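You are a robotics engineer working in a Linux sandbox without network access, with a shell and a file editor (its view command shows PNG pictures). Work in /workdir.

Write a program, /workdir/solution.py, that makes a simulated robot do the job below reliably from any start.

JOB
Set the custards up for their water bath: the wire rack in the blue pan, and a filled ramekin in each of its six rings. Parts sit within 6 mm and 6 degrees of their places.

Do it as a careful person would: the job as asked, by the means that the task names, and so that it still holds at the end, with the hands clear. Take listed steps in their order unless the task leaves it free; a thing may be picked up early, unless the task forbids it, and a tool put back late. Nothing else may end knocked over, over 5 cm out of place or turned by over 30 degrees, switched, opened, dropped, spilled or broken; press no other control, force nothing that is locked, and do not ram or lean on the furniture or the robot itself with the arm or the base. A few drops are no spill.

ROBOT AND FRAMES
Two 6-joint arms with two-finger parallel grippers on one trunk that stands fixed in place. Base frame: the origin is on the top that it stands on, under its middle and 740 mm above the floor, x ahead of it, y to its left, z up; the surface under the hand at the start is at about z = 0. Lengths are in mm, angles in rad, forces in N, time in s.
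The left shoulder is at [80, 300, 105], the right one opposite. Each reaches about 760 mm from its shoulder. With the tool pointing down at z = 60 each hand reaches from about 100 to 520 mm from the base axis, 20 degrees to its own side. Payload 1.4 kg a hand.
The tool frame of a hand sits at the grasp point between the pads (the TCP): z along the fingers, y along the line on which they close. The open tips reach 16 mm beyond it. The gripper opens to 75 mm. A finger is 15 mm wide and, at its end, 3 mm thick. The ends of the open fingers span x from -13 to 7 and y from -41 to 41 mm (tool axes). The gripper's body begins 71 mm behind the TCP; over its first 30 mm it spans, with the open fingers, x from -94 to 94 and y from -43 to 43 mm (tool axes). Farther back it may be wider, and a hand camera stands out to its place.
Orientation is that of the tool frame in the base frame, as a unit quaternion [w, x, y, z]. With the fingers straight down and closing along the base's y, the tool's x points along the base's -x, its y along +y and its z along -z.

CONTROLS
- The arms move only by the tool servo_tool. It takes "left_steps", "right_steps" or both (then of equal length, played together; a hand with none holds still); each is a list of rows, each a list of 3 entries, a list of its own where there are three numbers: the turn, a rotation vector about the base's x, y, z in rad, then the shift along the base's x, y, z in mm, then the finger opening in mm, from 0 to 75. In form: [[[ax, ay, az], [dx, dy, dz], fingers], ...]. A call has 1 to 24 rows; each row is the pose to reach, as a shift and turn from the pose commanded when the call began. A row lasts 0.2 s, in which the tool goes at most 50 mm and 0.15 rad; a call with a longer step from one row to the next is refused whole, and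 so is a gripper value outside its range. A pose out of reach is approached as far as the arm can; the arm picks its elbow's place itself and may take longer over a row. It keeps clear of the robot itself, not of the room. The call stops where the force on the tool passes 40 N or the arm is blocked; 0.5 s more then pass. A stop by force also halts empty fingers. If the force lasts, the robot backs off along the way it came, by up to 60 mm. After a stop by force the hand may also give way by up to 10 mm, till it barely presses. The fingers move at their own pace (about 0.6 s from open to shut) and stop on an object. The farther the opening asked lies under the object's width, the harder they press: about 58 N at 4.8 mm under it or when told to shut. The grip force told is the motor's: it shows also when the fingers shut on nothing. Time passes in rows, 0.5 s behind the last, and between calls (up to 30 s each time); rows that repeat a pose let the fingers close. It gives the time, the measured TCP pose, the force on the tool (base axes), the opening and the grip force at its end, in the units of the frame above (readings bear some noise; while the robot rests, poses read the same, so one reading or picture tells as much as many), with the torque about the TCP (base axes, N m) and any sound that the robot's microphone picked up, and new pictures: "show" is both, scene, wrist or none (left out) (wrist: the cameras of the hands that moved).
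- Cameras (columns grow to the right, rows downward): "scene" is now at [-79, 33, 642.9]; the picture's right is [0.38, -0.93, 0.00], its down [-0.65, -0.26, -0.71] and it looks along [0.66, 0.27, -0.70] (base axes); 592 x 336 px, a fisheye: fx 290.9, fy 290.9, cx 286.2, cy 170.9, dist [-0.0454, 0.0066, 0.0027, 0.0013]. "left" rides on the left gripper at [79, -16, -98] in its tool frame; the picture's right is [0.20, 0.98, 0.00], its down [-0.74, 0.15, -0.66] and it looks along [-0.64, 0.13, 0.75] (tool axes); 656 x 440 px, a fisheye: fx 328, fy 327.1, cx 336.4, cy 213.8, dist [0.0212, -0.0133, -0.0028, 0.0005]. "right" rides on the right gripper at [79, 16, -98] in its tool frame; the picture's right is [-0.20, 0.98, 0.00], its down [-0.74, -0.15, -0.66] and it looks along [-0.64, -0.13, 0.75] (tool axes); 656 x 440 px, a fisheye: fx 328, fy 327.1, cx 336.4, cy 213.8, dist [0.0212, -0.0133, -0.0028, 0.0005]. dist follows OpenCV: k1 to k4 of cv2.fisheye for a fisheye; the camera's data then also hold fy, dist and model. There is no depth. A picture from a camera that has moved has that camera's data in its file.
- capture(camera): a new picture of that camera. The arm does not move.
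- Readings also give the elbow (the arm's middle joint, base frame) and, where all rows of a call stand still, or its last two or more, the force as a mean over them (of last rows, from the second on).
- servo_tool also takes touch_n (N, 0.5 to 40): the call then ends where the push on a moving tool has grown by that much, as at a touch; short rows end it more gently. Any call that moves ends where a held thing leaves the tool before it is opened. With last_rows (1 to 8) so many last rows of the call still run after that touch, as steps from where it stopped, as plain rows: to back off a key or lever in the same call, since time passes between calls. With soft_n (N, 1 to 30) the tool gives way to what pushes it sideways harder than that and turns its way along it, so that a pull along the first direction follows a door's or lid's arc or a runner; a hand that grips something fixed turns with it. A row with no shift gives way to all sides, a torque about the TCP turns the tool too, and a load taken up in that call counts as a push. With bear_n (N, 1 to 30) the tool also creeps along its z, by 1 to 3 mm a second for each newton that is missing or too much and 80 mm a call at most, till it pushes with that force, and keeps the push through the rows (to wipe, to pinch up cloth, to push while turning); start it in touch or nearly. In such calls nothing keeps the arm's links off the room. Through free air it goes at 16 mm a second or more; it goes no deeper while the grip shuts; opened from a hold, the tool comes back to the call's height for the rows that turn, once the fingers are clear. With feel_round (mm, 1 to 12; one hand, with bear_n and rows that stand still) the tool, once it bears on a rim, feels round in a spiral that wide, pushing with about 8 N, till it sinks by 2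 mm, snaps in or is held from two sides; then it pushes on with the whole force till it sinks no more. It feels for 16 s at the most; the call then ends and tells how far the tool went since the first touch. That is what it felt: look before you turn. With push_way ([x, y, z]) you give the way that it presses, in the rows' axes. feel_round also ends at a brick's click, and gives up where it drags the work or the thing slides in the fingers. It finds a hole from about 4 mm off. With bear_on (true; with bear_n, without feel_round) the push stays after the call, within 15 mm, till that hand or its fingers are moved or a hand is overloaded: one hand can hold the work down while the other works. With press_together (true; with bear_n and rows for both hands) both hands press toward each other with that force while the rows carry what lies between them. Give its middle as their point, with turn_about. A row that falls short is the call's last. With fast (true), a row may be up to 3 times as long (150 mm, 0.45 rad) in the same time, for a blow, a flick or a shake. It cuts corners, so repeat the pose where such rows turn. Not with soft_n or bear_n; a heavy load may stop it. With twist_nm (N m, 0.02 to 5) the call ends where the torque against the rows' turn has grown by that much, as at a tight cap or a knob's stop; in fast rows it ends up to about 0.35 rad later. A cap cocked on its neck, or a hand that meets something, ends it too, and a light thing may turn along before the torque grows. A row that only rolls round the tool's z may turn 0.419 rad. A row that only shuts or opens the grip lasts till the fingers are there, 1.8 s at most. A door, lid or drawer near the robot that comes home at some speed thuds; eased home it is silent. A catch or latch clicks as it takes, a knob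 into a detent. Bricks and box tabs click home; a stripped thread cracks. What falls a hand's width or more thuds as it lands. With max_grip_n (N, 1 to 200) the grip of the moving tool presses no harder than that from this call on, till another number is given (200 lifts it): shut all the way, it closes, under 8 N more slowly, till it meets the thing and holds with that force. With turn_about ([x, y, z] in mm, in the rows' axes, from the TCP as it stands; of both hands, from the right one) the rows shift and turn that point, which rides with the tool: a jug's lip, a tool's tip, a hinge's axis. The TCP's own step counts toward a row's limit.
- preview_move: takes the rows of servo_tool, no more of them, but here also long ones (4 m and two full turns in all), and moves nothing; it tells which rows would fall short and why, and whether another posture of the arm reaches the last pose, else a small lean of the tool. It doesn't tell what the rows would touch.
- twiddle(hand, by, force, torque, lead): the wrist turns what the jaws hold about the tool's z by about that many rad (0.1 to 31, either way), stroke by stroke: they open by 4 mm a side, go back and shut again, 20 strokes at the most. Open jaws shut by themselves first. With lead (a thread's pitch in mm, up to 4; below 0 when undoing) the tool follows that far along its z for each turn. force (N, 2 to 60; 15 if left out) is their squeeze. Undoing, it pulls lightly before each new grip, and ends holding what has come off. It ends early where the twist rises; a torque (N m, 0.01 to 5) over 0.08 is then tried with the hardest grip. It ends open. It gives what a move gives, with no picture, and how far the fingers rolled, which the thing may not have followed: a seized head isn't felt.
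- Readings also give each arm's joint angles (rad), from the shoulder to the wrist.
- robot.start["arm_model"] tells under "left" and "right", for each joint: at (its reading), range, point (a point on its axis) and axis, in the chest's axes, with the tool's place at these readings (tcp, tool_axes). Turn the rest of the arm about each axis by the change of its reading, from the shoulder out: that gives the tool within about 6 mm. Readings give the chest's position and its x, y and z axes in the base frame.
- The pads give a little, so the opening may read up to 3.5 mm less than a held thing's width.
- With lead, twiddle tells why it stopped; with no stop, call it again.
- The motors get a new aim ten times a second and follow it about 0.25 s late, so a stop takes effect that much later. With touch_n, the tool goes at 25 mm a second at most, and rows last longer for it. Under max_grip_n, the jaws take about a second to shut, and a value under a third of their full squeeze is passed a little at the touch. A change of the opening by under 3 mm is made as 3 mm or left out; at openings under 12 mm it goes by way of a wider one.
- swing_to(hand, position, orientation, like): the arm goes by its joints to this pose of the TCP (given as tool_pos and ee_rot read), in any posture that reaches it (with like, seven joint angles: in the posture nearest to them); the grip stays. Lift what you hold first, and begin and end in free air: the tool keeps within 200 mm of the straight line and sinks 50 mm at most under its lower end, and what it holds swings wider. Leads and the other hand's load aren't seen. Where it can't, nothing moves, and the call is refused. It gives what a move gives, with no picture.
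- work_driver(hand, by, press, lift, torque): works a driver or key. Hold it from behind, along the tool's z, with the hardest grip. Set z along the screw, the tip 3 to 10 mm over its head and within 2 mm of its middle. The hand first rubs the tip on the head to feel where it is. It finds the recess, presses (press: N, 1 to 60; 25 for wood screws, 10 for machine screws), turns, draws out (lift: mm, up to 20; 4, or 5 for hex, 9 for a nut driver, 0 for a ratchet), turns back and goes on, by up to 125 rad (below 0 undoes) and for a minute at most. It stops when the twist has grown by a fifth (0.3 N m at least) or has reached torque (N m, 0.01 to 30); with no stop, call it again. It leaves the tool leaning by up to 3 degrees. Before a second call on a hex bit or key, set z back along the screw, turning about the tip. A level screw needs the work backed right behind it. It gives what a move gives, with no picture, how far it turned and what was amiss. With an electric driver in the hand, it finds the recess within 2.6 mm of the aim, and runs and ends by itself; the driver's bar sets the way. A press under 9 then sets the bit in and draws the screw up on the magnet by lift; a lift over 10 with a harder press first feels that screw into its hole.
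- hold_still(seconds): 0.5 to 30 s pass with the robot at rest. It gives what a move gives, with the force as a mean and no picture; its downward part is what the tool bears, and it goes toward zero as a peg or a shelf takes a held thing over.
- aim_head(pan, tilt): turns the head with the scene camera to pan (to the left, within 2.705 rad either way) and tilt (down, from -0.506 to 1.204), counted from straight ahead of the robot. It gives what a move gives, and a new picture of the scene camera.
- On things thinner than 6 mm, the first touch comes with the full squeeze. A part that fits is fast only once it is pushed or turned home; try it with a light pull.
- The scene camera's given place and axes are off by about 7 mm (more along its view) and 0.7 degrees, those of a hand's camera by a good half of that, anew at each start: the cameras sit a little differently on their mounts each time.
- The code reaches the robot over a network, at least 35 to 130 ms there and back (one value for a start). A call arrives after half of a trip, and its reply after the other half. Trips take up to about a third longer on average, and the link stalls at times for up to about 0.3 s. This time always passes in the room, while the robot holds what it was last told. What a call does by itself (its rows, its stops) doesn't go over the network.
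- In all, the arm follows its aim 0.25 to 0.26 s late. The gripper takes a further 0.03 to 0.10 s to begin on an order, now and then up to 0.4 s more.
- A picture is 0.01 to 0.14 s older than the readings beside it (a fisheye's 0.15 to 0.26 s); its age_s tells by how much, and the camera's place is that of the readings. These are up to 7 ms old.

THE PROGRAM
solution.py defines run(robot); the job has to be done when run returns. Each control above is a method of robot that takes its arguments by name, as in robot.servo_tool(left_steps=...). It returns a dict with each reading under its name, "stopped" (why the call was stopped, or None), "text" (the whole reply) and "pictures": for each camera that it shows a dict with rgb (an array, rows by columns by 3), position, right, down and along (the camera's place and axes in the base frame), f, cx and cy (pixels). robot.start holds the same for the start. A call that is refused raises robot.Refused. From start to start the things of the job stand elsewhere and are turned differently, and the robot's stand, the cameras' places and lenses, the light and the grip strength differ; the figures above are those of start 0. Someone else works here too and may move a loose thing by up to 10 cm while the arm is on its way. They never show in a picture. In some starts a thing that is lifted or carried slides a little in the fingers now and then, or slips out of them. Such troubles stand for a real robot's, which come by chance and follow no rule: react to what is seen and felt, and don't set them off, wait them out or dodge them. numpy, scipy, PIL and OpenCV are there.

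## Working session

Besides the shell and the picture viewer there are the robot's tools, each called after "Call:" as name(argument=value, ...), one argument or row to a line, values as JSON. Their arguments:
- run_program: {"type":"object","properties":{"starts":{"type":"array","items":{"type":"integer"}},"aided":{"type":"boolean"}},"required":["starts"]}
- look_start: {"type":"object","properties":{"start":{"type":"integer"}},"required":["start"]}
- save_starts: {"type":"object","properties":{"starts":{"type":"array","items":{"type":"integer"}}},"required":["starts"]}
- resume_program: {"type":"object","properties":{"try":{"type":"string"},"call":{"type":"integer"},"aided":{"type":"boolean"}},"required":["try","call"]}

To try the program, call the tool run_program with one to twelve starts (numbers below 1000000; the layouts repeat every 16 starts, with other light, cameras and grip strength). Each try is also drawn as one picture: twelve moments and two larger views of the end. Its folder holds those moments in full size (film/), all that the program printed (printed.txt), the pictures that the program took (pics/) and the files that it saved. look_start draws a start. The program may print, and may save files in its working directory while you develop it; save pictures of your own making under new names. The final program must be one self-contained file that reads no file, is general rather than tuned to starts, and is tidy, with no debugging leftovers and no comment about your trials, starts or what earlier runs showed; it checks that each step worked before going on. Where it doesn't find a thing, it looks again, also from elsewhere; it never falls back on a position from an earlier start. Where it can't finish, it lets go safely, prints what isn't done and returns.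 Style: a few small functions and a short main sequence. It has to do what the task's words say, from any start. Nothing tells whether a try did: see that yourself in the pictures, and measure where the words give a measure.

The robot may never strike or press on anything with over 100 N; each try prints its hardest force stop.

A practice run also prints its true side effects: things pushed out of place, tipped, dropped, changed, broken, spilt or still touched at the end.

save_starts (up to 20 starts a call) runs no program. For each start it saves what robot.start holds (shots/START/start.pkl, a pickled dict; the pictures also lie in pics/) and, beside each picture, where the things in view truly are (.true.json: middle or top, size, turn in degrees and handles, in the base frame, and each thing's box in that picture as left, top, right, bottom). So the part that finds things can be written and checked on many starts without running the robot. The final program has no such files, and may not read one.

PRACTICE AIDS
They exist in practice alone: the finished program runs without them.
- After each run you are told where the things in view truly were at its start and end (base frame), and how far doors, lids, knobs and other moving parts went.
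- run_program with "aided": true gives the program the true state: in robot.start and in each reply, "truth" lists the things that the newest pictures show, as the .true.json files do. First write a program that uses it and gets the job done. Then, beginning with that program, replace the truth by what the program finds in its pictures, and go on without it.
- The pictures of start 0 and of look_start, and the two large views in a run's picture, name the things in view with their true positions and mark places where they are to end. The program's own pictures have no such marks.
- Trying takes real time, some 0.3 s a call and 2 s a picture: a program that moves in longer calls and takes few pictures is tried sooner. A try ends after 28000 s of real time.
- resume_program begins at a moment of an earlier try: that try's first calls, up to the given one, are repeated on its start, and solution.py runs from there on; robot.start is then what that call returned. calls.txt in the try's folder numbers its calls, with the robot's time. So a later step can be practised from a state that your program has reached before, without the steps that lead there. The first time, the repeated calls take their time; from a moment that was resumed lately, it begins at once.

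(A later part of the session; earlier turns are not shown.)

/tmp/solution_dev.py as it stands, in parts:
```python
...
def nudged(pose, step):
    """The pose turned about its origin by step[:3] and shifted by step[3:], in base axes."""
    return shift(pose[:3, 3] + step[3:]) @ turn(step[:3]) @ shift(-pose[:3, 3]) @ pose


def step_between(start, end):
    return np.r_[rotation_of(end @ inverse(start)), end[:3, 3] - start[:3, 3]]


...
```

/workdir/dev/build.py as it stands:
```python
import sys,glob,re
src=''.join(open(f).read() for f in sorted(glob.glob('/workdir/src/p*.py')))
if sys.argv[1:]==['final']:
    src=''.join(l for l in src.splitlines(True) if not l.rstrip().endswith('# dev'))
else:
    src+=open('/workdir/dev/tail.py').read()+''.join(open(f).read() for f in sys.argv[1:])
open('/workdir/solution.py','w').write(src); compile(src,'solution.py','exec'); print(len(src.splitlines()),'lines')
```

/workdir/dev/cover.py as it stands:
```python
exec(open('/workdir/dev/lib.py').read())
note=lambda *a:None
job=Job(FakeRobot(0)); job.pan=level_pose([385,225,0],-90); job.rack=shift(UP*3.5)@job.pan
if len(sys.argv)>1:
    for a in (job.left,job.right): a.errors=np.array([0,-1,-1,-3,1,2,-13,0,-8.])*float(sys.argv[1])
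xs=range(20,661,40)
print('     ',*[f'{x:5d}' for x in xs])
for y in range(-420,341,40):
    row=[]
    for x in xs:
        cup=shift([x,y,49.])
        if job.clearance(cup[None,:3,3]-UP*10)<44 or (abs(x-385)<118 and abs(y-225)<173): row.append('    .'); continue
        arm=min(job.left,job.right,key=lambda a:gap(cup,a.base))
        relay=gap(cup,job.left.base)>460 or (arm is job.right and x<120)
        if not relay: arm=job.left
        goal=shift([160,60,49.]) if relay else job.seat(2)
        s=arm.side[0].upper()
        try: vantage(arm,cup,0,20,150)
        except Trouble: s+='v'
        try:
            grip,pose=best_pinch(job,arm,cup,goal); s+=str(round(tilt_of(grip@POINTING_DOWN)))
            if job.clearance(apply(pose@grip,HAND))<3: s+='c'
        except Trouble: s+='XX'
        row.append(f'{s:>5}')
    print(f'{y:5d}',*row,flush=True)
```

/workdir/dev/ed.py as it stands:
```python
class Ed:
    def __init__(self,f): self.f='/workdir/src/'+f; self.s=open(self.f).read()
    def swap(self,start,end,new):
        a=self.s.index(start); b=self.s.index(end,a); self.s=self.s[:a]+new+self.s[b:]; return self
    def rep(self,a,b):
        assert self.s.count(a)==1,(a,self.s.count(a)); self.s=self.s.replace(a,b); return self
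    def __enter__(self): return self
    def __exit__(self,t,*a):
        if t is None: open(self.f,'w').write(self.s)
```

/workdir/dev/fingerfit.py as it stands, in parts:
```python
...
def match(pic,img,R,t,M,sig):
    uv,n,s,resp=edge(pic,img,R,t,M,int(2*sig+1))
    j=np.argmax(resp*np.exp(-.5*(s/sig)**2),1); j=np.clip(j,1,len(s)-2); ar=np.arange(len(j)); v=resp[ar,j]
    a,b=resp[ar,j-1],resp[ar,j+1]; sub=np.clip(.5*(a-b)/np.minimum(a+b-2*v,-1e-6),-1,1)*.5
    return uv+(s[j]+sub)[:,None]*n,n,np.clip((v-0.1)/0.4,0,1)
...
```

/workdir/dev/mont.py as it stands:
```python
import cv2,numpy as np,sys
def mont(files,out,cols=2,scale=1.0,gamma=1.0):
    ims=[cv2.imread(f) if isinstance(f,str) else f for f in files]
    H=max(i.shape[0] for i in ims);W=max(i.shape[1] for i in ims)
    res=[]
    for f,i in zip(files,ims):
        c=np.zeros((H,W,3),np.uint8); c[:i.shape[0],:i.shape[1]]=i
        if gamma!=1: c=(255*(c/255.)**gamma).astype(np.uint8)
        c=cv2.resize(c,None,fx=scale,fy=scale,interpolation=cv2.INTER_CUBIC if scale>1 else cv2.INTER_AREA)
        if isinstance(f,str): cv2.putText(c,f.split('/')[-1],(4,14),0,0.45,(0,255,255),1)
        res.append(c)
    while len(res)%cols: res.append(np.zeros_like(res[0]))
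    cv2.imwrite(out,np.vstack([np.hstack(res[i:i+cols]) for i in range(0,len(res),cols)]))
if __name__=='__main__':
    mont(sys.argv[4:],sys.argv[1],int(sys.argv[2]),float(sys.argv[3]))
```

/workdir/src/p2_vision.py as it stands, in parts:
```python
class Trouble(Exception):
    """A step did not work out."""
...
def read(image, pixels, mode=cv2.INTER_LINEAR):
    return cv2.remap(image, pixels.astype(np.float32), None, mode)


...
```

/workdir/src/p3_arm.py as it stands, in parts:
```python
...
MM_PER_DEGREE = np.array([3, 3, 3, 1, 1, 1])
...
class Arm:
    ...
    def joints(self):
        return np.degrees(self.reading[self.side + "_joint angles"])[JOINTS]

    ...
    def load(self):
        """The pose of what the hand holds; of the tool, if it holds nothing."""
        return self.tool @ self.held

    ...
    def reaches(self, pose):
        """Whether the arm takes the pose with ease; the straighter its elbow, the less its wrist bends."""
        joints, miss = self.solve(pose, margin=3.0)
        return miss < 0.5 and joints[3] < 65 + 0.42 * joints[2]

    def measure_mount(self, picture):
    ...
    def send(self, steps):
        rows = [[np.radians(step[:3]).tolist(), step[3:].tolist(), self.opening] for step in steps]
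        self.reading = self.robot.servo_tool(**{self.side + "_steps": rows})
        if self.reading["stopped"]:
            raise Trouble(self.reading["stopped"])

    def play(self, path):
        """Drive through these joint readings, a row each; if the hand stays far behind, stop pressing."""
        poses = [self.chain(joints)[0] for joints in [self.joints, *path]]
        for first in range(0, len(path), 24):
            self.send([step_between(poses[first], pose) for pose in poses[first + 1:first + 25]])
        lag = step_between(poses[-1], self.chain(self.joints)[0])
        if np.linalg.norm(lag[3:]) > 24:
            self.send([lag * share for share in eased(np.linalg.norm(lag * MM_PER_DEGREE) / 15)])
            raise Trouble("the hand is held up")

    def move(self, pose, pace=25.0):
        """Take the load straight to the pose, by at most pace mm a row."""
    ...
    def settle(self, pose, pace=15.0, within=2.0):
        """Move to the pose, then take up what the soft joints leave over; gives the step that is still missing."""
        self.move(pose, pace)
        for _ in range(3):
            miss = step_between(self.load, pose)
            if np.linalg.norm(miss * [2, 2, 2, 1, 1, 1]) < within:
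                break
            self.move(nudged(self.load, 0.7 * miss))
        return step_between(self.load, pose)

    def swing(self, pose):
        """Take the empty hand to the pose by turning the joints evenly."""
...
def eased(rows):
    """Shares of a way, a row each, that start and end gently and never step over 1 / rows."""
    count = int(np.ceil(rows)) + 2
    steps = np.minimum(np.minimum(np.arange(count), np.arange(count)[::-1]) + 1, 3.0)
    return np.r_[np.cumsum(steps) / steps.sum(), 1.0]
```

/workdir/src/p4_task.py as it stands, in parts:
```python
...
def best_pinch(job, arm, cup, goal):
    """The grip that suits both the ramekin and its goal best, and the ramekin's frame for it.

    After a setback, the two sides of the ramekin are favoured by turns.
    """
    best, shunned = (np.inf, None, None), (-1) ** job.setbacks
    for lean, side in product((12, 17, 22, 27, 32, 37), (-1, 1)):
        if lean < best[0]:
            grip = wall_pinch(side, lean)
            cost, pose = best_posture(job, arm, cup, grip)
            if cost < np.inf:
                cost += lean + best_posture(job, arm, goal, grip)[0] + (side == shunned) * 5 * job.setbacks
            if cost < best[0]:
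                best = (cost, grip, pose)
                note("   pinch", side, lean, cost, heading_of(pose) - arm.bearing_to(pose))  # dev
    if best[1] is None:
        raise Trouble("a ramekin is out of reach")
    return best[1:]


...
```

```bash
cd /workdir; ls runs/030_start41; grep -n "SETBACK\|FILL\|OVER\|RING" runs/030_start41/log.txt | head -60; head -c 1500 runs/030_start41/calls.txt
```

```text
calls.txt
film
film.png
log.txt
pics
printed.txt
solution.py
t000.pkl
t001.pkl
t002.pkl
t003.pkl
t004.pkl
t005.pkl
t006.pkl
t007.pkl
t008.pkl
t009.pkl
t010.pkl
t011.pkl
t012.pkl
t013.pkl
t014.pkl
t015.pkl
t016.pkl
t017.pkl
t018.pkl
t019.pkl
t020.pkl
t021.pkl
t022.pkl
t023.pkl
t024.pkl
t025.pkl
t026.pkl
t027.pkl
t028.pkl
t029.pkl
t030.pkl
t031.pkl
t032.pkl
t033.pkl
t034.pkl
t035.pkl
t036.pkl
t037.pkl
t038.pkl
t039.pkl
t040.pkl
t041.pkl
t042.pkl
t043.pkl
t044.pkl
t045.pkl
t046.pkl
t047.pkl
t048.pkl
t049.pkl
t050.pkl
t051.pkl
t052.pkl
t053.pkl
t054.pkl
t055.pkl
t056.pkl
t057.pkl
t058.pkl
t059.pkl
t060.pkl
t061.pkl
t062.pkl
t063.pkl
t064.pkl
t065.pkl
t066.pkl
t067.pkl
t068.pkl
t069.pkl
t070.pkl
t071.pkl
t072.pkl
t073.pkl
t074.pkl
t075.pkl
t076.pkl
t077.pkl
t078.pkl
t079.pkl
t080.pkl
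t081.pkl
t082.pkl
t083.pkl
t084.pkl
t085.pkl
t086.pkl
t087.pkl
t088.pkl
t089.pkl
t090.pkl
t091.pkl
t092.pkl
t093.pkl
t094.pkl
t095.pkl
t096.pkl
t097.pkl
t098.pkl
t099.pkl
t100.pkl
t101.pkl
t102.pkl
t103.pkl
t104.pkl
t105.pkl
t106.pkl
t107.pkl
t108.pkl
t109.pkl
t110.pkl
t111.pkl
t112.pkl
t113.pkl
t114.pkl
t115.pkl
t116.pkl
t117.pkl
t118.pkl
t119.pkl
t120.pkl
t121.pkl
t122.pkl
t123.pkl
t124.pkl
t125.pkl
t126.pkl
t127.pkl
t128.pkl
t129.pkl
t130.pkl
t131.pkl
t132.pkl
t133.pkl
t134.pkl
t135.pkl
t136.pkl
t137.pkl
t138.pkl
t139.pkl
t140.pkl
t141.pkl
t142.pkl
t143.pkl
t144.pkl
t145.pkl
t146.pkl
t147.pkl
t148.pkl
t149.pkl
t150.pkl
t151.pkl
t152.pkl
t153.pkl
t154.pkl
t155.pkl
t156.pkl
t157.pkl
t158.pkl
t159.pkl
t160.pkl
t161.pkl
t162.pkl
t163.pkl
t164.pkl
t165.pkl
t166.pkl
t167.pkl
t168.pkl
t169.pkl
t170.pkl
t171.pkl
t172.pkl
t173.pkl
t174.pkl
t175.pkl
t176.pkl
t177.pkl
t178.pkl
t179.pkl
t180.pkl
t181.pkl
t182.pkl
t183.pkl
t184.pkl
t185.pkl
t186.pkl
t187.pkl
t188.pkl
t189.pkl
v000.jpg
v000.pkl
v001.jpg
v001.pkl
v002.jpg
v002.pkl
v003.jpg
v003.pkl
v004.jpg
v004.pkl
v005.jpg
v005.pkl
v006.jpg
v006.pkl
v007.jpg
v007.pkl
v008.jpg
v008.pkl
v009.jpg
v009.pkl
v010.jpg
v010.pkl
v011.jpg
v011.pkl
v012.jpg
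v012.pkl
v013.jpg
v013.pkl
v014.jpg
v014.pkl
v015.jpg
v015.pkl
v016.jpg
v016.pkl
v017.jpg
v017.pkl
v018.jpg
v018.pkl
v019.jpg
v019.pkl
v020.jpg
v020.pkl
v021.jpg
v021.pkl
v022.jpg
v022.pkl
v023.jpg
v023.pkl
v024.jpg
v024.pkl
v025.jpg
v025.pkl
v026.jpg
v026.pkl
v027.jpg
v027.pkl
v028.jpg
v028.pkl
v029.jpg
v029.pkl
v030.jpg
v030.pkl
v031.jpg
v031.pkl
v032.jpg
v032.pkl
v033.jpg
v033.pkl
v034.jpg
v034.pkl
v035.jpg
v035.pkl
v036.jpg
v036.pkl
v037.jpg
v037.pkl
v038.jpg
v038.pkl
v039.jpg
v039.pkl
v040.jpg
v040.pkl
v041.jpg
v041.pkl
v042.jpg
v042.pkl
v043.jpg
v043.pkl
v044.jpg
v044.pkl
v045.jpg
v045.pkl
v046.jpg
v046.pkl
v047.jpg
v047.pkl
v048.jpg
v048.pkl
v049.jpg
v049.pkl
v050.jpg
v050.pkl
v051.jpg
v051.pkl
v052.jpg
v052.pkl
v053.jpg
v053.pkl
v054.jpg
v054.pkl
v055.jpg
v055.pkl
v056.jpg
v056.pkl
v057.jpg
v057.pkl
v058.jpg
v058.pkl
v059.jpg
v059.pkl
v060.jpg
v060.pkl
v061.jpg
v061.pkl
v062.jpg
v062.pkl
v063.jpg
v063.pkl
v064.jpg
v064.pkl
v065.jpg
v065.pkl
v066.jpg
v066.pkl
v067.jpg
v067.pkl
v068.jpg
v068.pkl
v069.jpg
v069.pkl
v070.jpg
v070.pkl
v071.jpg
v071.pkl
v072.jpg
v072.pkl
v073.jpg
v073.pkl
v074.jpg
v074.pkl
v075.jpg
v075.pkl
v076.jpg
v076.pkl
v077.jpg
v077.pkl
v078.jpg
v078.pkl
v079.jpg
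v079.pkl
v080.jpg
v080.pkl
v081.jpg
v081.pkl
v082.jpg
v082.pkl
v083.jpg
v083.pkl
v084.jpg
v084.pkl
v085.jpg
v085.pkl
v086.jpg
v086.pkl
v087.jpg
v087.pkl
v088.jpg
v088.pkl
v089.jpg
v089.pkl
v090.jpg
v090.pkl
v091.jpg
v091.pkl
v092.jpg
v092.pkl
v093.jpg
v093.pkl
v094.jpg
v094.pkl
v095.jpg
v095.pkl
v096.jpg
v096.pkl
v097.jpg
v097.pkl
v098.jpg
v098.pkl
v099.jpg
v099.pkl
v100.jpg
v100.pkl
v101.jpg
v101.pkl
v102.jpg
v102.pkl
v103.jpg
v103.pkl
v104.jpg
v104.pkl
v105.jpg
v105.pkl
v106.jpg
v106.pkl
v107.jpg
v107.pkl
v108.jpg
v108.pkl
v109.jpg
v109.pkl
v110.jpg
v110.pkl
v111.jpg
v111.pkl
v112.jpg
v112.pkl
v113.jpg
v113.pkl
v114.jpg
v114.pkl
v115.jpg
v115.pkl
v116.jpg
v116.pkl
v117.jpg
v117.pkl
v118.jpg
v118.pkl
v119.jpg
v119.pkl
v120.jpg
v120.pkl
v121.jpg
v121.pkl
v122.jpg
v122.pkl
v123.jpg
v123.pkl
v124.jpg
v124.pkl
v125.jpg
v125.pkl
v126.jpg
v126.pkl
v127.jpg
v127.pkl
v128.jpg
v128.pkl
v129.jpg
v129.pkl
v130.jpg
v130.pkl
v131.jpg
v131.pkl
v132.jpg
v132.pkl
v133.jpg
v133.pkl
v134.jpg
v134.pkl
v135.jpg
v135.pkl
v136.jpg
v136.pkl
v137.jpg
v137.pkl
v138.jpg
v138.pkl
v139.jpg
v139.pkl
v140.jpg
v140.pkl
v141.jpg
v141.pkl
v142.jpg
v142.pkl
v143.jpg
v143.pkl
v144.jpg
v144.pkl
v145.jpg
v145.pkl
v146.jpg
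v146.pkl
v147.jpg
v147.pkl
v148.jpg
v148.pkl
v149.jpg
v149.pkl
v150.jpg
v150.pkl
v151.jpg
v151.pkl
v152.jpg
v152.pkl
v153.jpg
v153.pkl
v154.jpg
v154.pkl
v155.jpg
v155.pkl
v156.jpg
v156.pkl
v157.jpg
v157.pkl
v158.jpg
v158.pkl
v159.jpg
v159.pkl
v160.jpg
v160.pkl
v161.jpg
v161.pkl
v162.jpg
v162.pkl
v163.jpg
v163.pkl
v164.jpg
v164.pkl
v165.jpg
v165.pkl
v166.jpg
v166.pkl
v167.jpg
v167.pkl
v168.jpg
v168.pkl
v169.jpg
v169.pkl
v170.jpg
v170.pkl
v171.jpg
v171.pkl
v172.jpg
v172.pkl
v173.jpg
v173.pkl
v174.jpg
v174.pkl
v175.jpg
v175.pkl
v176.jpg
v176.pkl
v177.jpg
v177.pkl
v178.jpg
v178.pkl
v179.jpg
v179.pkl
v180.jpg
v180.pkl
v181.jpg
v181.pkl
v182.jpg
v182.pkl
v183.jpg
v183.pkl
v184.jpg
v184.pkl
v185.jpg
v185.pkl
v186.jpg
v186.pkl
v187.jpg
v187.pkl
v188.jpg
v188.pkl
v189.jpg
v189.pkl
70:HOVER pan 0.9 66 [385.9 234.2   0.1   0.4   0.3 -84.5] [ 0.1 -0.1 -0.1  1.6  0.2  2. ]
102:RING 0 0.43 73 [2.3 2.2 0.7] 0.45
113:FILL 0 [132.7  15.   52.4  -3.2   1.1   0. ]
166:OVER 2.68 [-0.  -0.5 -0.1  0.   0.   0.7]
174:RING 0 0.88 152 [-0.2  1.6  0.2] 0.36
179:RING 1 0.29 50 [-1.4 -0.1  3.7] 0.49
192:FILL 1 [342.7 -16.1  54.5   1.8   0.2   0. ]
246:OVER 1.75 [-0.  -0.2 -0.1 -0.6  0.  -0.2]
254:RING 1 0.93 159 [ 0.2  1.5 -0.1] 0.2
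259:RING 2 0.38 65 [-3.5  4.4 -1.1] 0.42
325:FILL 2 [155.   84.8  50.7   0.1  -0.5  76.1]
362:SETBACK 406.5 the hand is held up
386:RING 2 0.31 56 [-8.6 -0.3  2.7] 0.8
399:FILL 2 [153.9  96.1  52.4   1.8   0.6  -0. ]
455:OVER 1.4 [-0.5 -0.2  0.1 -0.7 -1.3 -0.6]
464:RING 2 1.0 170 [ 1.6  2.4 -0.6] 0.49
469:RING 3 0.35 59 [2.2 1.4 0.2] 0.23
528:FILL 3 [155.   85.5  50.4   0.1  -0.6  76. ]
576:OVER 2.27 [ 0.1 -0.4 -0.2 -0.2  0.5  0.3]
584:RING 3 0.94 164 [-0.6  3.  -0.9] 0.84
589:RING 4 0.26 45 [-0.1 -1.7  3.1] 0.58
643:FILL 4 [154.6  85.9  50.4   0.   -0.6  76.1]
696:OVER 1.92 [-0.  -0.5 -0.1 -0.  -0.2 -0.1]
704:RING 4 0.97 168 [ 0.7  3.1 -0.9] 0.86
709:RING 5 0.4 70 [-7.   0.5  0.7] 0.6
759:FILL 5 [153.3  84.9  50.7  -0.   -0.8  76.1]
813:OVER 2.78 [-0.  -0.  -0.  -0.2  0.1  0.8]
821:RING 5 0.99 170 [ 1.8  1.1 -1.4] 0.81
826:RING 0 0.88 147 [-0.   2.7 -0.8] 0.58
831:RING 1 0.93 160 [ 0.7  2.  -0.6] 0.38
836:RING 2 0.96 165 [ 1.2  2.5 -0.8] 0.51
841:RING 3 0.93 151 [-0.6  2.5 -0.6] 0.63
846:RING 4 0.97 165 [ 1.   3.2 -1.1] 0.81
851:RING 5 0.99 171 [ 1.7  0.9 -0.8] 0.78
1 1.8 s servo_tool
2 3.2 s servo_tool
3 4.6 s servo_tool
4 7.1 s servo_tool
5 9.3 s servo_tool
6 10.5 s aim_head
7 13.6 s servo_tool
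8 14.6 s hold_still
9 14.7 s capture
10 18.2 s servo_tool
11 19.3 s hold_still
12 19.3 s capture
13 24.2 s servo_tool
14 25.2 s hold_still
15 25.3 s capture
16 30.0 s servo_tool
17 31.0 s hold_still
18 31.1 s capture
19 36.6 s servo_tool
20 37.7 s hold_still
21 37.8 s capture
22 41.5 s servo_tool
23 42.5 s hold_still
24 42.6 s capture
25 44.5 s servo_tool
26 49.1 s servo_tool
27 50.1 s hold_still
28 50.2 s capture
29 52.0 s servo_tool
30 55.0 s servo_tool
31 56.0 s hold_still
32 56.1 s capture
33 58.2 s servo_tool
34 59.3 s hold_still
35 59.3 s capture
36 60.9 s servo_tool
37 62.2 s servo_tool
38 63.6 s servo_tool
39 65.0 s servo_tool
40 66.5 s servo_tool
41 68.9 s servo_tool
42 70.0 s hold_still
43 70.0 s capture
44 72.2 s servo_tool
45 74.7 s servo_tool
46 77.3 s servo_tool
47 78.4 s hold_still
48 78.4 s capture
49 81.5 s servo_tool
50 82.6 s hold_still
51 82.7 s capture
52 85.2 s servo_tool
53 86.2 s hold_still
54 86.3 s capture
55 88.0 s servo_tool
56 89.4 s servo_tool
57 90.5 s hold_still
58 90.5 s capture
59 92.5 s servo_tool
60 93.9 s servo_tool
61 95.2 s servo_tool
62 96.6 s servo_tool
63 98.0 s servo_tool
64 99.4 s servo_tool
65 100.7 s servo_tool
66 102.1 s servo_tool
67 103.7 s servo_tool
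68 105.4 s servo_tool
69 107.6 s servo_tool
70 111.4 s servo_tool
71 112.5 s hold_still
72 112.5 s capture
73 114.9 s servo_tool
74 116.0 s hold_sti
```

```bash
cd /workdir; sed -n 325,385p runs/030_start41/log.txt | cut -c1-220; cat dev/tail.py
```

```text
FILL 2 [155.   84.8  50.7   0.1  -0.5  76.1]
    . l t 370.5 n 18 at [143.5 111.1 148.6] miss [-0.1 -0.1  0.4  0.6 -1.2 -1.4] F [0.9, -2.3, 1.2] w 22.3  
   cup? 1.0 126 [154.1  80.9  48.9   0.7  -0.4   0. ]
   cup? 1.0 126 [154.4  80.8  48.7   1.   -0.1  -0. ]
  snap 72 cups
   pinch -1 12 19.5 -0.0
   pinch 1 12 13.88 -0.0
    . l t 373.9 n 4 at [143.4 111.6 148.6] miss [ 0.1  0.  -0.  -0.2  0.5 -0. ] F [1.8, -0.2, 1.1] w 28.3  
    . l t 375.6 n 6 at [192.3 100.9  98.6] miss [-0.1 -0.4 -0.1 -0.1  0.1  4.3] F [-0.3, 0.4, 0.9] w 28.3  
  snap 73 ramekin
ramekin 1.0 128 [152.8  81.9  48.8   0.4  -0.2 -66.7] d [-0.1 -0.3 -0.  -1.4  1.1 -0.1]
    . l t 378.8 n 7 at [189.5 103.2  56.8] miss [-0.5  0.   0.2 -0.8  1.1 -1.6] F [0.1, 0.1, 1.8] w 28.3  
  snap 74 ramekin
ramekin 0.92 100 [152.3  82.6  48.9   0.3   0.1 -66.7] d [-0.3 -0.1  0.  -0.5  0.7  0.1]
    . l t 381.4 n 4 at [189.2 103.3  54.8] miss [ 0.2  0.1  0.  -0.8  0.4  0.1] F [0.2, -0.7, 1.8] w 28.3  
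    . l t 383.0 n 4 at [188.9 102.7  54.4] miss [-0.3  0.2  0.  -0.2 -0.6 -0.3] F [0.3, 1.0, 1.6] w 4.8  
    . l t 384.9 n 7 at [154.1  84.9  68.6] miss [ 1.1  0.1 -0.1  0.1  3.7 -5.6] F [-1.3, 0.9, -4.0] w 4.6  
  snap 75 ramekin
ramekin 0.97 97 [153.9  85.2  67.   -1.3  -2.9 -66.9] d [ 1.5 -2.2 -0.1 -0.2  0.4 -1.6]
    . l t 388.3 n 8 at [155.9  80.4 128.1] miss [ 0.8 -0.6  0.1  1.6 -0.7 -1.4] F [1.6, 0.2, -1.4] w 4.6  
    . l t 390.1 n 6 at [190.5  74.  158.4] miss [-0.6 -0.5 -0.6  0.7 -0.8  0.7] F [-0.9, 0.3, -4.0] w 4.6  
  snap 76 ramekin
ramekin 0.85 85 [190.4  73.6 158.   -1.    0.5 -60.6] d [ 0.2 -0.5  0.  -0.1 -0.4 -0.5]
    . l t 394.2 n 12 at [367.3 164.3 158.2] miss [-0.2  0.6  0.1 -3.5 -0.3 -0.2] F [-2.3, 0.1, -3.3] w 4.6  
  snap 77 ramekin
ramekin 0.98 98 [366.9 164.7 158.6   0.6  -0.  -23.3] d [ 0.2  0.1 -0.  -0.4  0.4  0.3]
  snap 78 rack
rack 0.93 162 [388.2 232.7   2.9   0.4   0.4 -84.3] d [-0.1  0.2  0.3 -0.8  1.9 -1. ]
    . l t 397.8 n 8 at [477.3 127.8 151. ] miss [-1.  -4.   0.8 23.3 -2.7 -3.8] F [-10.3, 2.3, -12.4] w 4.6  
    . l t 399.1 n 4 at [477.2 125.  156.5] miss [-1.1 -3.6 -0.2 16.3 -5.   3.2] F [1.7, -0.9, -4.6] w 4.6  
    . l t 400.1 n 4 at [468.  126.1 157. ] miss [-0.8 -2.  -0.2  7.4 -3.1  0.8] F [4.6, -1.7, -2.4] w 4.6  ['left hand out of reach, approached as far as the arm can: row 2 (row 2: joint 4 at its end (1 is at the shoulde
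    . l t 401.5 n 4 at [452.9 130.3 154.1] miss [ 0.   0.2 -0.  -4.5  0.7 -3.7] F [7.3, -2.2, -0.9] w 4.6  
  snap 79 ramekin
ramekin 0.96 97 [453.  130.3 153.9  -0.9   0.2 -38.3] d [ 0.1 -0.   0.   0.1 -0.  -0.2]
  snap 80 rack
rack 0.97 66 [387.2 229.3   3.7   0.7   1.1 -84.9] d [-0.7  0.2 -0.7 -1.  -3.4  0.8]
    . l t 406.5 n 7 at [394.7 143.9 117.8] miss [  3.7  12.   -0.1 -56.1  16.    1.2] F [3.3, -0.3, -1.7] w 4.6  
SETBACK 406.5 the hand is held up
    . l t 408.7 n 8 at [456.9 127.9 153.9] miss [-0.4 -0.8 -0.2  3.8 -2.5  0.5] F [-12.3, 2.2, -9.8] w 4.6  
    . l t 410.1 n 4 at [468.2 126.1 156.8] miss [ 0.2 -0.3  0.1  0.1 -0.1  0.2] F [-12.6, 3.5, -10.2] w 4.6  
    . l t 412.4 n 9 at [358.2 167.2 159.8] miss [ 0.5  2.2 -0.4 -8.2  2.4 -0.2] F [3.3, -1.8, -0.9] w 4.6  
    . l t 416.0 n 15 at [192.8  74.3 158.9] miss [-0.3  0.2  0.4  2.6  1.2  0.7] F [2.9, -1.9, -0.7] w 4.6  
    . l t 417.8 n 6 at [155.4  80.6 131.2] miss [-0.3 -0.   0.4 -0.7  0.5  3.2] F [1.2, -0.6, -1.0] w 4.6  
    . l t 419.1 n 4 at [152.1  82.2 120.4] miss [ 0.1 -0.4 -0.  -0.5 -0.6 -0.4] F [0.6, -1.3, -1.1] w 4.6  
    . l t 420.5 n 4 at [153.2  82.6 110.4] miss [-0.1 -0.1 -0.1  0.9 -0.   0.1] F [-1.4, 0.5, -1.4] w 4.6  
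    . l t 421.9 n 4 at [152.2  84.  100.7] miss [ 0.  -0.  -0.1 -0.   1.3  0.3] F [-0.7, 0.0, -2.1] w 4.6  
    . l t 423.2 n 4 at [152.5  81.4  91.4] miss [-0.3 -0.2 -0.2  0.2 -1.3  0.8] F [2.0, -2.3, 0.4] w 4.6  
    . l t 424.6 n 4 at [151.5  82.8  80.9] miss [ 0.2  0.2 -0.1 -0.8 -0.  -0.7] F [3.2, -0.6, -1.5] w 4.6  
    . l t 426.0 n 4 at [152.2  82.4  71.2] miss [ 0.2  0.1 -0.  -0.1 -0.3  0.2] F [2.8, -2.8, -0.7] w 4.6  
    . l t 427.4 n 4 at [152.   83.4  61.3] miss [-0.  -0.   0.1 -0.3  0.8  0.1] F [0.6, -1.7, -1.6] w 4.6  
    . l t 428.7 n 4 at [152.6  82.5  52.4] miss [-0.3 -0.2  0.1  0.2  0.   1.2] F [0.3, 0.3, -1.7] w 4.6  
    . l t 430.1 n 4 at [152.3  83.   49.3] miss [-0.2 -0.2  0.1 -0.1  0.6  3.8] F [-0.3, -0.6, 2.7] w 4.6  
    . l t 431.5 n 4 at [152.5  83.1  48.5] miss [-0.2 -0.1  0.2  0.1  0.7  4.5] F [-3.0, 4.6, 7.6] w 4.6  
    . l t 432.8 n 4 at [152.1  82.7  48.5] miss [-0.1  0.2 -0.  -0.2  0.2  4.9] F [-2.2, 4.6, 10.0] w 4.6  
    . l t 434.4 n 4 at [190.2 101.4  47.5] miss [ 0.1  0.2  0.1  1.1 -1.3 -5.9] F [-1.6, 2.8, 6.3] w 22.6  
    . l t 436.2 n 6 at [189.1 100.8  68.3] miss [ 0.4  0.6 -0.2 -1.  -0.8 -9.5] F [-0.3, 0.2, -1.6] w 22.6  
    . l t 437.9 n 6 at [189.   99.3 150.1] miss [-0.2  0.  -0.2 -0.2 -1.5  0.2] F [0.6, 0.3, -1.1] w 22.6  
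    . l t 440.5 n 10 at [436.  138.5 154.9] miss [-1.  -0.6 -0.  -2.1 -4.3  5.4] F [-3.6, 0.2, -2.3] w 22.6  
  snap 81 rack
rack 0.91 104 [388.7 233.1   3.2   0.5   0.3 -84.4] d [ 0.8 -0.2  0.5  1.5  3.8 -0.5]
  snap 82 seated


import pickle as _pk
np.set_printoptions(suppress=True, linewidth=200, precision=1)
_LOG = open("log.txt", "w"); _N = [0]; _VIEWS = []
def note(*a):
    print(*[round(float(x), 2) if isinstance(x, (float, np.floating)) else x for x in a], file=_LOG, flush=True)
def p6(P):
    return np.r_[P[:3, 3], np.degrees(P[:2, 2]), bearing(P[:3, 0])]
def snap(tag, view, items=()):
    im = (255 * (view.rgb[:, :, ::-1] / 255) ** .75).astype(np.uint8)
    im[view.clear == 0] = im[view.clear == 0] * .6
    for outline, pose in items:
        for p in outline(apply(inverse(pose), view.eye)):
            if len(p.points):
                for u in view.pixels(apply(pose, p.points)):
                    if np.abs(u).max() < 2000: cv2.circle(im, (int(round(u[0])), int(round(u[1]))), 1, (0, 255, 0), -1)
    cv2.putText(im, f"{_N[0]} {tag}", (4, 14), 0, .5, (0, 255, 255), 1)
    cv2.imwrite(f"v{_N[0]:03d}.jpg", im, [1, 85]); note("  snap", _N[0], tag)
    _pk.dump((tag, cv2.imencode(".png", view.rgb)[1], view.pose, view.focal, view.centre, view.lens, cv2.imencode(".png", view.clear)[1], [p for o, p in items]), open(f"v{_N[0]:03d}.pkl", "wb"))
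    _pk.dump(_TRUTH[0], open(f"t{_N[0]:03d}.pkl", "wb"))
    _N[0] += 1
_play = Arm.play
def _logged_play(self, path):
    try: _play(self, path)
    finally:
        r = self.reading
        extra = [l[:160] for l in r["text"].split("\n") if any(w in l for w in ("reach", "sound", "heard", "slip", "meet", "thud"))]
        note("    .", self.side[0], "t", r["time_s"], "n", len(path), "at", self.load[:3, 3], "miss", step_between(self.chain(path[-1])[0], self.chain(self.joints)[0]), "F", r[self.side + "_contact_force"], "w", self.width, r["stopped"] or "", extra or "")
Arm.play = _logged_play

_TRUTH = [None]
class _Spy:
    def __init__(self, robot): self._r = robot
    def __getattr__(self, name):
        thing = getattr(self._r, name)
        if name not in ("capture", "aim_head"): return thing
        def call(**k):
            r = thing(**k); _TRUTH[0] = dict(truth=r.get("truth"), arms={a.side: (a.tool, a.held, a.mount, a.width, a.joints, a.errors) for a in _ARMS}, camera=k.get("camera", "scene")); return r
        return call
_ARMS = []
_init = Arm.__init__
def _spied_init(self, robot, side): _init(self, robot, side); _ARMS.append(self)
Arm.__init__ = _spied_init
_SETBACKS = [0]; _MAX_SETBACKS = 7
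_note = note
def note(*a):
    _note(*a)
    if a and isinstance(a[0], str) and a[0] == "SETBACK":
        _SETBACKS[0] += 1
        if _SETBACKS[0] >= _MAX_SETBACKS: raise SystemExit("too many setbacks")
_run = run
def run(robot): _run(_Spy(robot))
```

```bash
cd /workdir; cat > dev/lagstats.py <<'E'
import glob,re,sys,numpy as np
np.set_printoptions(precision=1,suppress=True,linewidth=200)
rows=[]
for run in sorted(sum([glob.glob(f'/workdir/runs/{a}*') for a in sys.argv[1:]],[])):
    try: L=open(run+'/log.txt').read().split('\n')
    except: continue
    for k,l in enumerate(L):
        m=re.match(r'\s+\. (.) t ([\d.]+) n (\d+) at \[(.*?)\] miss \[(.*?)\] F \[(.*?)\] w ([\d.]+)',l)
        if m:
            miss=np.array(m[5].split(),float); rows.append((run.split('/')[-1],k,m[1],float(m[2]),np.array(m[4].split(),float),miss,m[6],float(m[7])))
lat=np.array([np.hypot(*r[5][3:5]) for r in rows]); z=np.array([r[5][5] for r in rows]); ang=np.array([np.linalg.norm(r[5][:3]) for r in rows])
print(len(rows))
for name,v in (('lat',lat),('z',np.abs(z)),('ang',ang)): print(name,np.percentile(v,[50,90,99,99.9,100]))
for r,a,b,c in zip(rows,lat,z,ang):
    if a>11 or abs(b)>17 or c>3.2: print(*r)
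E
python3 dev/lagstats.py 028 029 030
```

```text
6938
lat [  1.2   3.4   6.2   9.8 208.6]
z [ 1.3  4.9 11.9 15.8 36.3]
ang [ 0.4  0.9  2.   3.4 44.1]
028_start17 430 l 481.9 [182.9  72.2 165.4] [  -1.2   -1.   -35.7 -144.2 -100.3    8. ] -1.0, -0.1, -0.4 0.0
028_start21 236 l 272.5 [371.3 -46.5 123.9] [ -2.2   1.2  -0.4   0.   -1.5 -36.3] 1.2, 0.1, 0.4 0.0
028_start21 538 l 605.2 [227.2 178.1 165.8] [   0.5   -1.3  -44.1 -127.3 -165.3    7.6] -1.0, -0.3, -1.7 0.0
029_start41 588 l 663.9 [ 58.2  77.  144.9] [ -1.7  -3.7 -36.2   6.2  62.7 -12.2] 1.6, 2.0, -3.4 4.1
030_start41 352 l 397.8 [477.3 127.8 151. ] [-1.  -4.   0.8 23.3 -2.7 -3.8] -10.3, 2.3, -12.4 4.6
030_start41 353 l 399.1 [477.2 125.  156.5] [-1.1 -3.6 -0.2 16.3 -5.   3.2] 1.7, -0.9, -4.6 4.6
030_start41 360 l 406.5 [394.7 143.9 117.8] [  3.7  12.   -0.1 -56.1  16.    1.2] 3.3, -0.3, -1.7 4.6
030_start45 690 r 802.3 [510.  -45.3  62.9] [ -2.    2.8  -0.2  -3.4  -5.7 -16.8] 3.3, 1.9, -2.5 3.7
030_start46 615 r 667.7 [598.2 -65.5 106.5] [ -0.6   3.3   0.1  -3.9   0.9 -22.8] 0.6, 0.5, -5.2 4.2
030_start46 616 r 671.0 [ 411.4 -147.   177.9] [-0.2 -2.4  0.6  1.3  2.2 19.4] 2.9, 2.7, -1.0 4.2
```

```bash
cd /workdir; cat > dev/wriststats.py <<'E'
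exec(open('/workdir/dev/lib.py').read())
import pickle
np.set_printoptions(precision=1,suppress=True,linewidth=200)
for run in sorted(sum([glob.glob(f'/workdir/runs/{a}*') for a in sys.argv[1:]],[])):
    out={'left':[], 'right':[]}
    for f in sorted(glob.glob(run+'/t*.pkl')):
        try: t=pickle.load(open(f,'rb'))
        except Exception: continue
        if not t or t['camera']=='scene': continue
        a=t['arms'][t['camera']]; out[t['camera']].append((a[4][3],a[4][2],a[4][4],a[4][5],a[5][3],int(f[-7:-4])))
    s=os.path.basename(run)
    for k,v in out.items():
        if v:
            v=np.array(v); i=v[:,0].argmax(); s+=f'  {k[0]} max {v[i]} n>75:{(v[:,0]>75).sum()}/{len(v)} e3={v[-1,4]:.1f}'
    print(s)
E
python3 dev/wriststats.py 028 029 030
```

```text
028_start17  l max [ 81.4  61.   95.7  26.9   0.6 108. ] n>75:77/185 e3=0.6  r max [ 77.9  44.   86.6   2.3   3.6 169. ] n>75:7/41 e3=3.6
028_start18  l max [ 80.5  73.   91.1   0.    1.7 173. ] n>75:66/145 e3=1.7  r max [ 79.3  39.3  89.8  -2.3   2.7 151. ] n>75:4/31 e3=2.7
028_start21  l max [80.1 70.5 89.8  0.8  1.9 13. ] n>75:64/162 e3=2.2  r max [ 80.2 113.8  96.4  47.1  -0.1  79. ] n>75:8/34 e3=-0.1
029_start32  l max [ 79.8  78.   92.    0.    1.2 170. ] n>75:71/139 e3=1.2  r max [ 79.7 113.5  85.9 -41.5   1.6  72. ] n>75:4/38 e3=1.6
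029_start33  l max [79.8 90.6 94.7 18.8  0.3 16. ] n>75:79/144 e3=0.5  r max [ 79.8 113.9  83.8 -40.8   3.1 104. ] n>75:4/38 e3=3.1
029_start34  l max [80.8 71.5 90.9 -0.2  1.5 39. ] n>75:59/139 e3=1.5  r max [ 78.1 114.6  87.1 -42.2   2.4  65. ] n>75:3/31 e3=2.4
029_start35  l max [79.2 89.4 92.9 17.4  4.1 16. ] n>75:24/139 e3=4.3  r max [79.6 62.6 81.5 -4.8  1.2 69. ] n>75:4/31 e3=1.2
029_start36  l max [79.1 71.5 90.7 -0.3  2.3  7. ] n>75:44/106 e3=2.8  r max [ 78.2  91.6  79.2 -10.9  -1.   89. ] n>75:2/14 e3=-1.0
029_start37  l max [79.6 72.1 89.9  0.6  1.8  7. ] n>75:53/140 e3=2.0  r max [ 79.7 114.2  81.9 -47.8  -0.1  70. ] n>75:8/42 e3=-0.1
029_start38  l max [80.2 62.7 97.6 11.3  1.2 37. ] n>75:66/144 e3=1.2  r max [ 78.3  59.   91.4   1.3   1.8 149. ] n>75:3/31 e3=1.8
029_start39  l max [79.9 98.4 97.2 30.1  0.6 16. ] n>75:76/139 e3=0.8  r max [79.8 27.9 89.7  0.   2.  44. ] n>75:5/38 e3=2.1
029_start40  l max [ 79.6  53.5  74.8 -20.6   2.5  91. ] n>75:48/112 e3=2.5  r max [ 79.1  23.8 114.5  40.1  -1.   64. ] n>75:4/17 e3=-0.6
029_start41  l max [80.  54.3 88.4 -2.8  5.2  7. ] n>75:10/100 e3=5.3  r max [ 78.   94.   79.  -13.8  -1.9 102. ] n>75:7/17 e3=-1.9
029_start42  l max [80.4 71.5 89.6 -1.6  2.2 39. ] n>75:57/139 e3=2.2  r max [ 79.6  35.1  88.5  -0.7   0.3 110. ] n>75:3/24 e3=0.3
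029_start43  l max [79.6 94.  98.6 34.8  1.6 16. ] n>75:67/144 e3=1.9  r max [ 80.5  48.1  87.4   5.4   0.5 150. ] n>75:7/31 e3=0.5
030_start36  l max [ 83.6  44.2  76.  -19.9   2.6  99. ] n>75:77/157 e3=2.6  r max [82.8 72.2 88.2  0.1 -1.1 85. ] n>75:6/31 e3=-1.1
030_start40  l max [ 84.5  60.   82.6 -38.9   1.9   4. ] n>75:56/139 e3=2.4  r max [ 82.4 110.8  87.3 -41.2  -0.9  65. ] n>75:5/31 e3=-0.9
030_start41  l max [81.5 52.1 96.8 28.   0.   2. ] n>75:27/151 e3=5.6  r max [ 85.3  57.1  79.1  -9.   -1.9 108. ] n>75:11/31 e3=-1.9
030_start44  l max [85.2 47.5 81.2 -4.   1.4 79. ] n>75:77/142 e3=1.4  r max [81.4 60.4 81.9 -6.3  0.8 69. ] n>75:9/33 e3=0.8
030_start45  l max [84.8 68.5 92.3 -0.1 -1.5 51. ] n>75:94/158 e3=-1.5  r max [ 83.6  46.9  88.3  -2.4   1.7 172. ] n>75:5/38 e3=1.7
030_start46  l max [86.2 53.2 89.1  1.7  2.2 92. ] n>75:66/144 e3=2.2  r max [83.1 56.  88.6  2.6  2.7 46. ] n>75:3/38 e3=2.7
030_start47  l max [84.9 61.3 94.2 27.1  0.   2. ] n>75:40/146 e3=3.3  r max [ 76.7 110.8  90.1   1.5   1.8  74. ] n>75:3/31 e3=1.8
```

```bash
cd /workdir; cat > dev/lagcum.py <<'E'
import glob,re,sys,numpy as np
np.set_printoptions(precision=1,suppress=True,linewidth=200)
for run in sorted(sum([glob.glob(f'/workdir/runs/{a}*') for a in sys.argv[1:]],[])):
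    L=open(run+'/log.txt').read().split('\n'); s=run.split('/')[-1]
    for side in 'lr':
        miss=[];ex=0
        for k,l in enumerate(L):
            m=re.match(r'\s+\. (.) t ([\d.]+) n (\d+) at \[(.*?)\] miss \[(.*?)\] F \[(.*?)\] w ([\d.]+)',l)
            if m and m[1]==side: miss.append(np.array(m[5].split(),float)); ex+='reach' in l
        c=np.cumsum(miss,0)
        s+=f' | {side} ex{ex} min {c[:,3:].min(0)} max {c[:,3:].max(0)} end {c[-1,3:]}'
    print(s)
E
python3 dev/lagcum.py 030
```

```text
030_start36 | l ex0 min [ -4.9  -6.9 -26.4] max [4.3 3.7 5.8] end [  1.7  -0.9 -14.3] | r ex0 min [ -4.   -7.2 -16.8] max [5.9 2.6 8.7] end [ 4.2 -1.4  0.4]
030_start40 | l ex0 min [ -6.1  -4.1 -11.1] max [ 1.7  4.6 14.6] end [-2.4 -0.6  3. ] | r ex0 min [ -7.  -11.3 -14.3] max [6.1 1.4 8. ] end [ 6.1 -2.1 -0.1]
030_start41 | l ex1 min [-24.5  -6.3 -12.1] max [44.9 13.4 13.5] end [-19.    8.1   2.5] | r ex0 min [ -4.4  -5.6 -11.3] max [ 3.1  2.3 11.5] end [0.7 2.3 3.9]
030_start44 | l ex0 min [ -5.1  -4.3 -12.9] max [ 2.8  6.  10.1] end [ 0.8 -3.2 -2.8] | r ex0 min [ -5.9  -6.  -12.5] max [3.2 3.5 7.9] end [0.8 1.6 2. ]
030_start45 | l ex0 min [ -7.7  -5.8 -29.3] max [4.3 3.1 3.5] end [ -0.   -0.6 -19.4] | r ex0 min [ -5.4  -4.2 -16.9] max [ 3.1  4.4 10.8] end [-0.1  4.4 -1.7]
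030_start46 | l ex0 min [ -8.1  -4.7 -14.3] max [3.2 6.  9.5] end [-3.7  0.1  1.5] | r ex1 min [-10.3 -10.3 -35.1] max [ 4.   3.8 10.6] end [-0.6  0.3 -1.5]
030_start47 | l ex0 min [-10.3  -6.6 -13.8] max [ 2.   3.3 11.8] end [-3.3 -2.7 -2.6] | r ex0 min [ -3.8  -5.7 -11.3] max [ 5.   4.  11.7] end [3.3 1.1 4.3]
```

```bash
cd /workdir; cp -r src /tmp/src_030; cat > /tmp/e.py <<'E'
exec(open('/workdir/dev/ed.py').read())
with Ed('p3_arm.py') as e:
    e.rep('''        return miss < 0.5 and joints[3] < 65 + 0.42 * joints[2]
''','''        return miss < 0.5 and joints[3] + self.errors[3] < min(70 + 0.28 * joints[2], 88)
''')
    e.rep('''        if np.linalg.norm(lag[3:]) > 24:
            self.send([lag * share for share in eased(np.linalg.norm(lag * MM_PER_DEGREE) / 15)])
            raise Trouble("the hand is held up")
''','''        behind = np.linalg.norm(lag[3:] * [1, 1, 0.5])
        if behind > 14:
            self.send([lag * share for share in eased(np.linalg.norm(lag * MM_PER_DEGREE) / 15)])
        if behind > 28:
            raise Trouble("the hand is held up")
''')
    e.rep('''        self.move(pose, pace)
        for _ in range(3):
            miss = step_between(self.load, pose)
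            if np.linalg.norm(miss * [2, 2, 2, 1, 1, 1]) < within:
                break
            self.move(nudged(self.load, 0.7 * miss))
''','''        self.move(pose, pace)
        pushed = np.zeros(6)
        for _ in range(3):
            miss = step_between(self.load, pose)
            pushed += 0.7 * miss
            if np.linalg.norm(miss * [2, 2, 2, 1, 1, 1]) < within or np.hypot(*pushed[3:5]) > 10:
                break
            self.move(nudged(self.load, 0.7 * miss))
''')
with Ed('p4_task.py') as e:
    e.rep("product((12, 17, 22, 27, 32, 37), (-1, 1))","product(range(12, 50, 5), (-1, 1))")
E
python3 /tmp/e.py; python3 dev/build.py; export OMP_NUM_THREADS=1; (timeout 550 python3 dev/cover.py -2 > /tmp/c1.txt &  timeout 550 python3 dev/cover.py 1 > /tmp/c2.txt; wait); cat /tmp/c1.txt /tmp/c2.txt
```

```text
1258 lines
         20    60   100   140   180   220   260   300   340   380   420   460   500   540   580   620   660
 -420   R13   R13   R13   R13   R13   R13   R13   R13   R13   R13   R13   R13   R13   R13   R13   R23   R32
 -380     .     .     .     .   R13   R13   R13   R13   R13   R13   R13   R13   R13   R13   R13   R23   R32
 -340     .     .     .     .   R13   R13   R13   R13   R13   R13   R13   R13   R13   R13   R13   R23   R32
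 -300     .     .     .     .   R13   R13   R13   R13   R13   R13   R13   R13   R13   R13   R13   R23   R32
 -260     .     .     .     .   R13   R13   R13   R13   R13   R13   R13   R13   R13   R13   R13   R23   R32
 -220     .     .     .     .   R13   R13   R13   R13   R13   R13   R13   R13   R13   R13   R13   R23   R32
 -180   R13   R13   R13   R13   R13   R13   R13   R13   R13   R13   R13   R13   R13   R13   R13   R23   R32
 -140   R13   R13   R13   L13   L13   R13   R13   R13   R13   R13   R13   R13   R13   R13   R18   R27   R37
 -100     .   R13   R13   L13   L13   L13   L13   R13   R13   R13   R13   R13   R13   R13   R23   R27   R37
  -60     .     .   R13   L13   L13   L13   L13   L13   L13   R13   R13   R13   R13   R18   R23   R32   R42
  -20     .     .     .   L13   L13   L13   L13   L13   L13   L18   R13   R13     .     .     .     .     .
   20     .     .     .   L13   L13   L13     .     .     .     .     .     .     .     .     .     .     .
   60     .     .   L13   L13   L13   L13     .     .     .     .     .     .     .     .     .     .     .
  100     .   L13   L13   L13   L13   L13     .     .     .     .     .     .     .     .     .     .     .
  140   L13   L13   L13   L13   L13   L13     .     .     .     .     .     .     .     .     .     .     .
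  180   L13   L13   L13   L13   L13   L13     .     .     .     .     .     .     .     .     .     .     .
  220     .     .     .     .   L13   L13     .     .     .     .     .     .     .     .     .     .     .
  260     .     .     .     .   L13   L13     .     .     .     .     .     .     .     .     .     .     .
  300     .     .     .     .   L13   L13     .     .     .     .     .     .     .     .     .     .     .
  340     .     .     .     .   L13   L13     .     .     .     .     .     .     .     .     .     .     .
         20    60   100   140   180   220   260   300   340   380   420   460   500   540   580   620   660
 -420   R13   R13   R13   R13   R13   R13   R13   R13   R13   R13   R13   R13   R13   R18   R27   R37   R42
 -380     .     .     .     .   R13   R13   R13   R13   R13   R13   R13   R13   R13   R18   R27   R32   R42
 -340     .     .     .     .   R13   R13   R13   R13   R13   R13   R13   R13   R13   R18   R27   R32   R42
 -300     .     .     .     .   R13   R13   R13   R13   R13   R13   R13   R13   R13   R18   R23   R32   R42
 -260     .     .     .     .   R13   R13   R13   R13   R13   R13   R13   R13   R13   R18   R27   R32   R42
 -220     .     .     .     .   R13   R13   R13   R13   R13   R13   R13   R13   R13   R18   R27   R32   R42
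 -180   R13   R13   R13   R13   R13   R13   R13   R13   R13   R13   R13   R13   R13   R18   R27   R37   R42
 -140   R13   R13   R13   L18   L18   R13   R13   R13   R13   R13   R13   R13   R13   R23   R27   R37   R47
 -100     .   R13   R13   L18   L18   L18   L18   R13   R13   R13   R13   R13   R18   R23   R32   R42   R47
  -60     .     .   R13   L18   L18   L18   L18   L18   L18   R13   R13   R13   R23   R27   R37   R42   RXX
  -20     .     .     .   L18   L18   L18   L18   L18   L18   L18   R13   R18     .     .     .     .     .
   20     .     .     .   L18   L18   L18     .     .     .     .     .     .     .     .     .     .     .
   60     .     .   L18   L18   L18   L18     .     .     .     .     .     .     .     .     .     .     .
  100     .   L13   L13   L18   L18   L18     .     .     .     .     .     .     .     .     .     .     .
  140   L18   L18   L18   L18   L13   L13     .     .     .     .     .     .     .     .     .     .     .
  180   L18   L18   L18   L18   L18   L18     .     .     .     .     .     .     .     .     .     .     .
  220     .     .     .     .   L18   L18     .     .     .     .     .     .     .     .     .     .     .
  260     .     .     .     .   L18   L18     .     .     .     .     .     .     .     .     .     .     .
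  300     .     .     .     .   L18   L18     .     .     .     .     .     .     .     .     .     .     .
  340     .     .     .     .  L27c   L18     .     .     .     .     .     .     .     .     .     .     .
```

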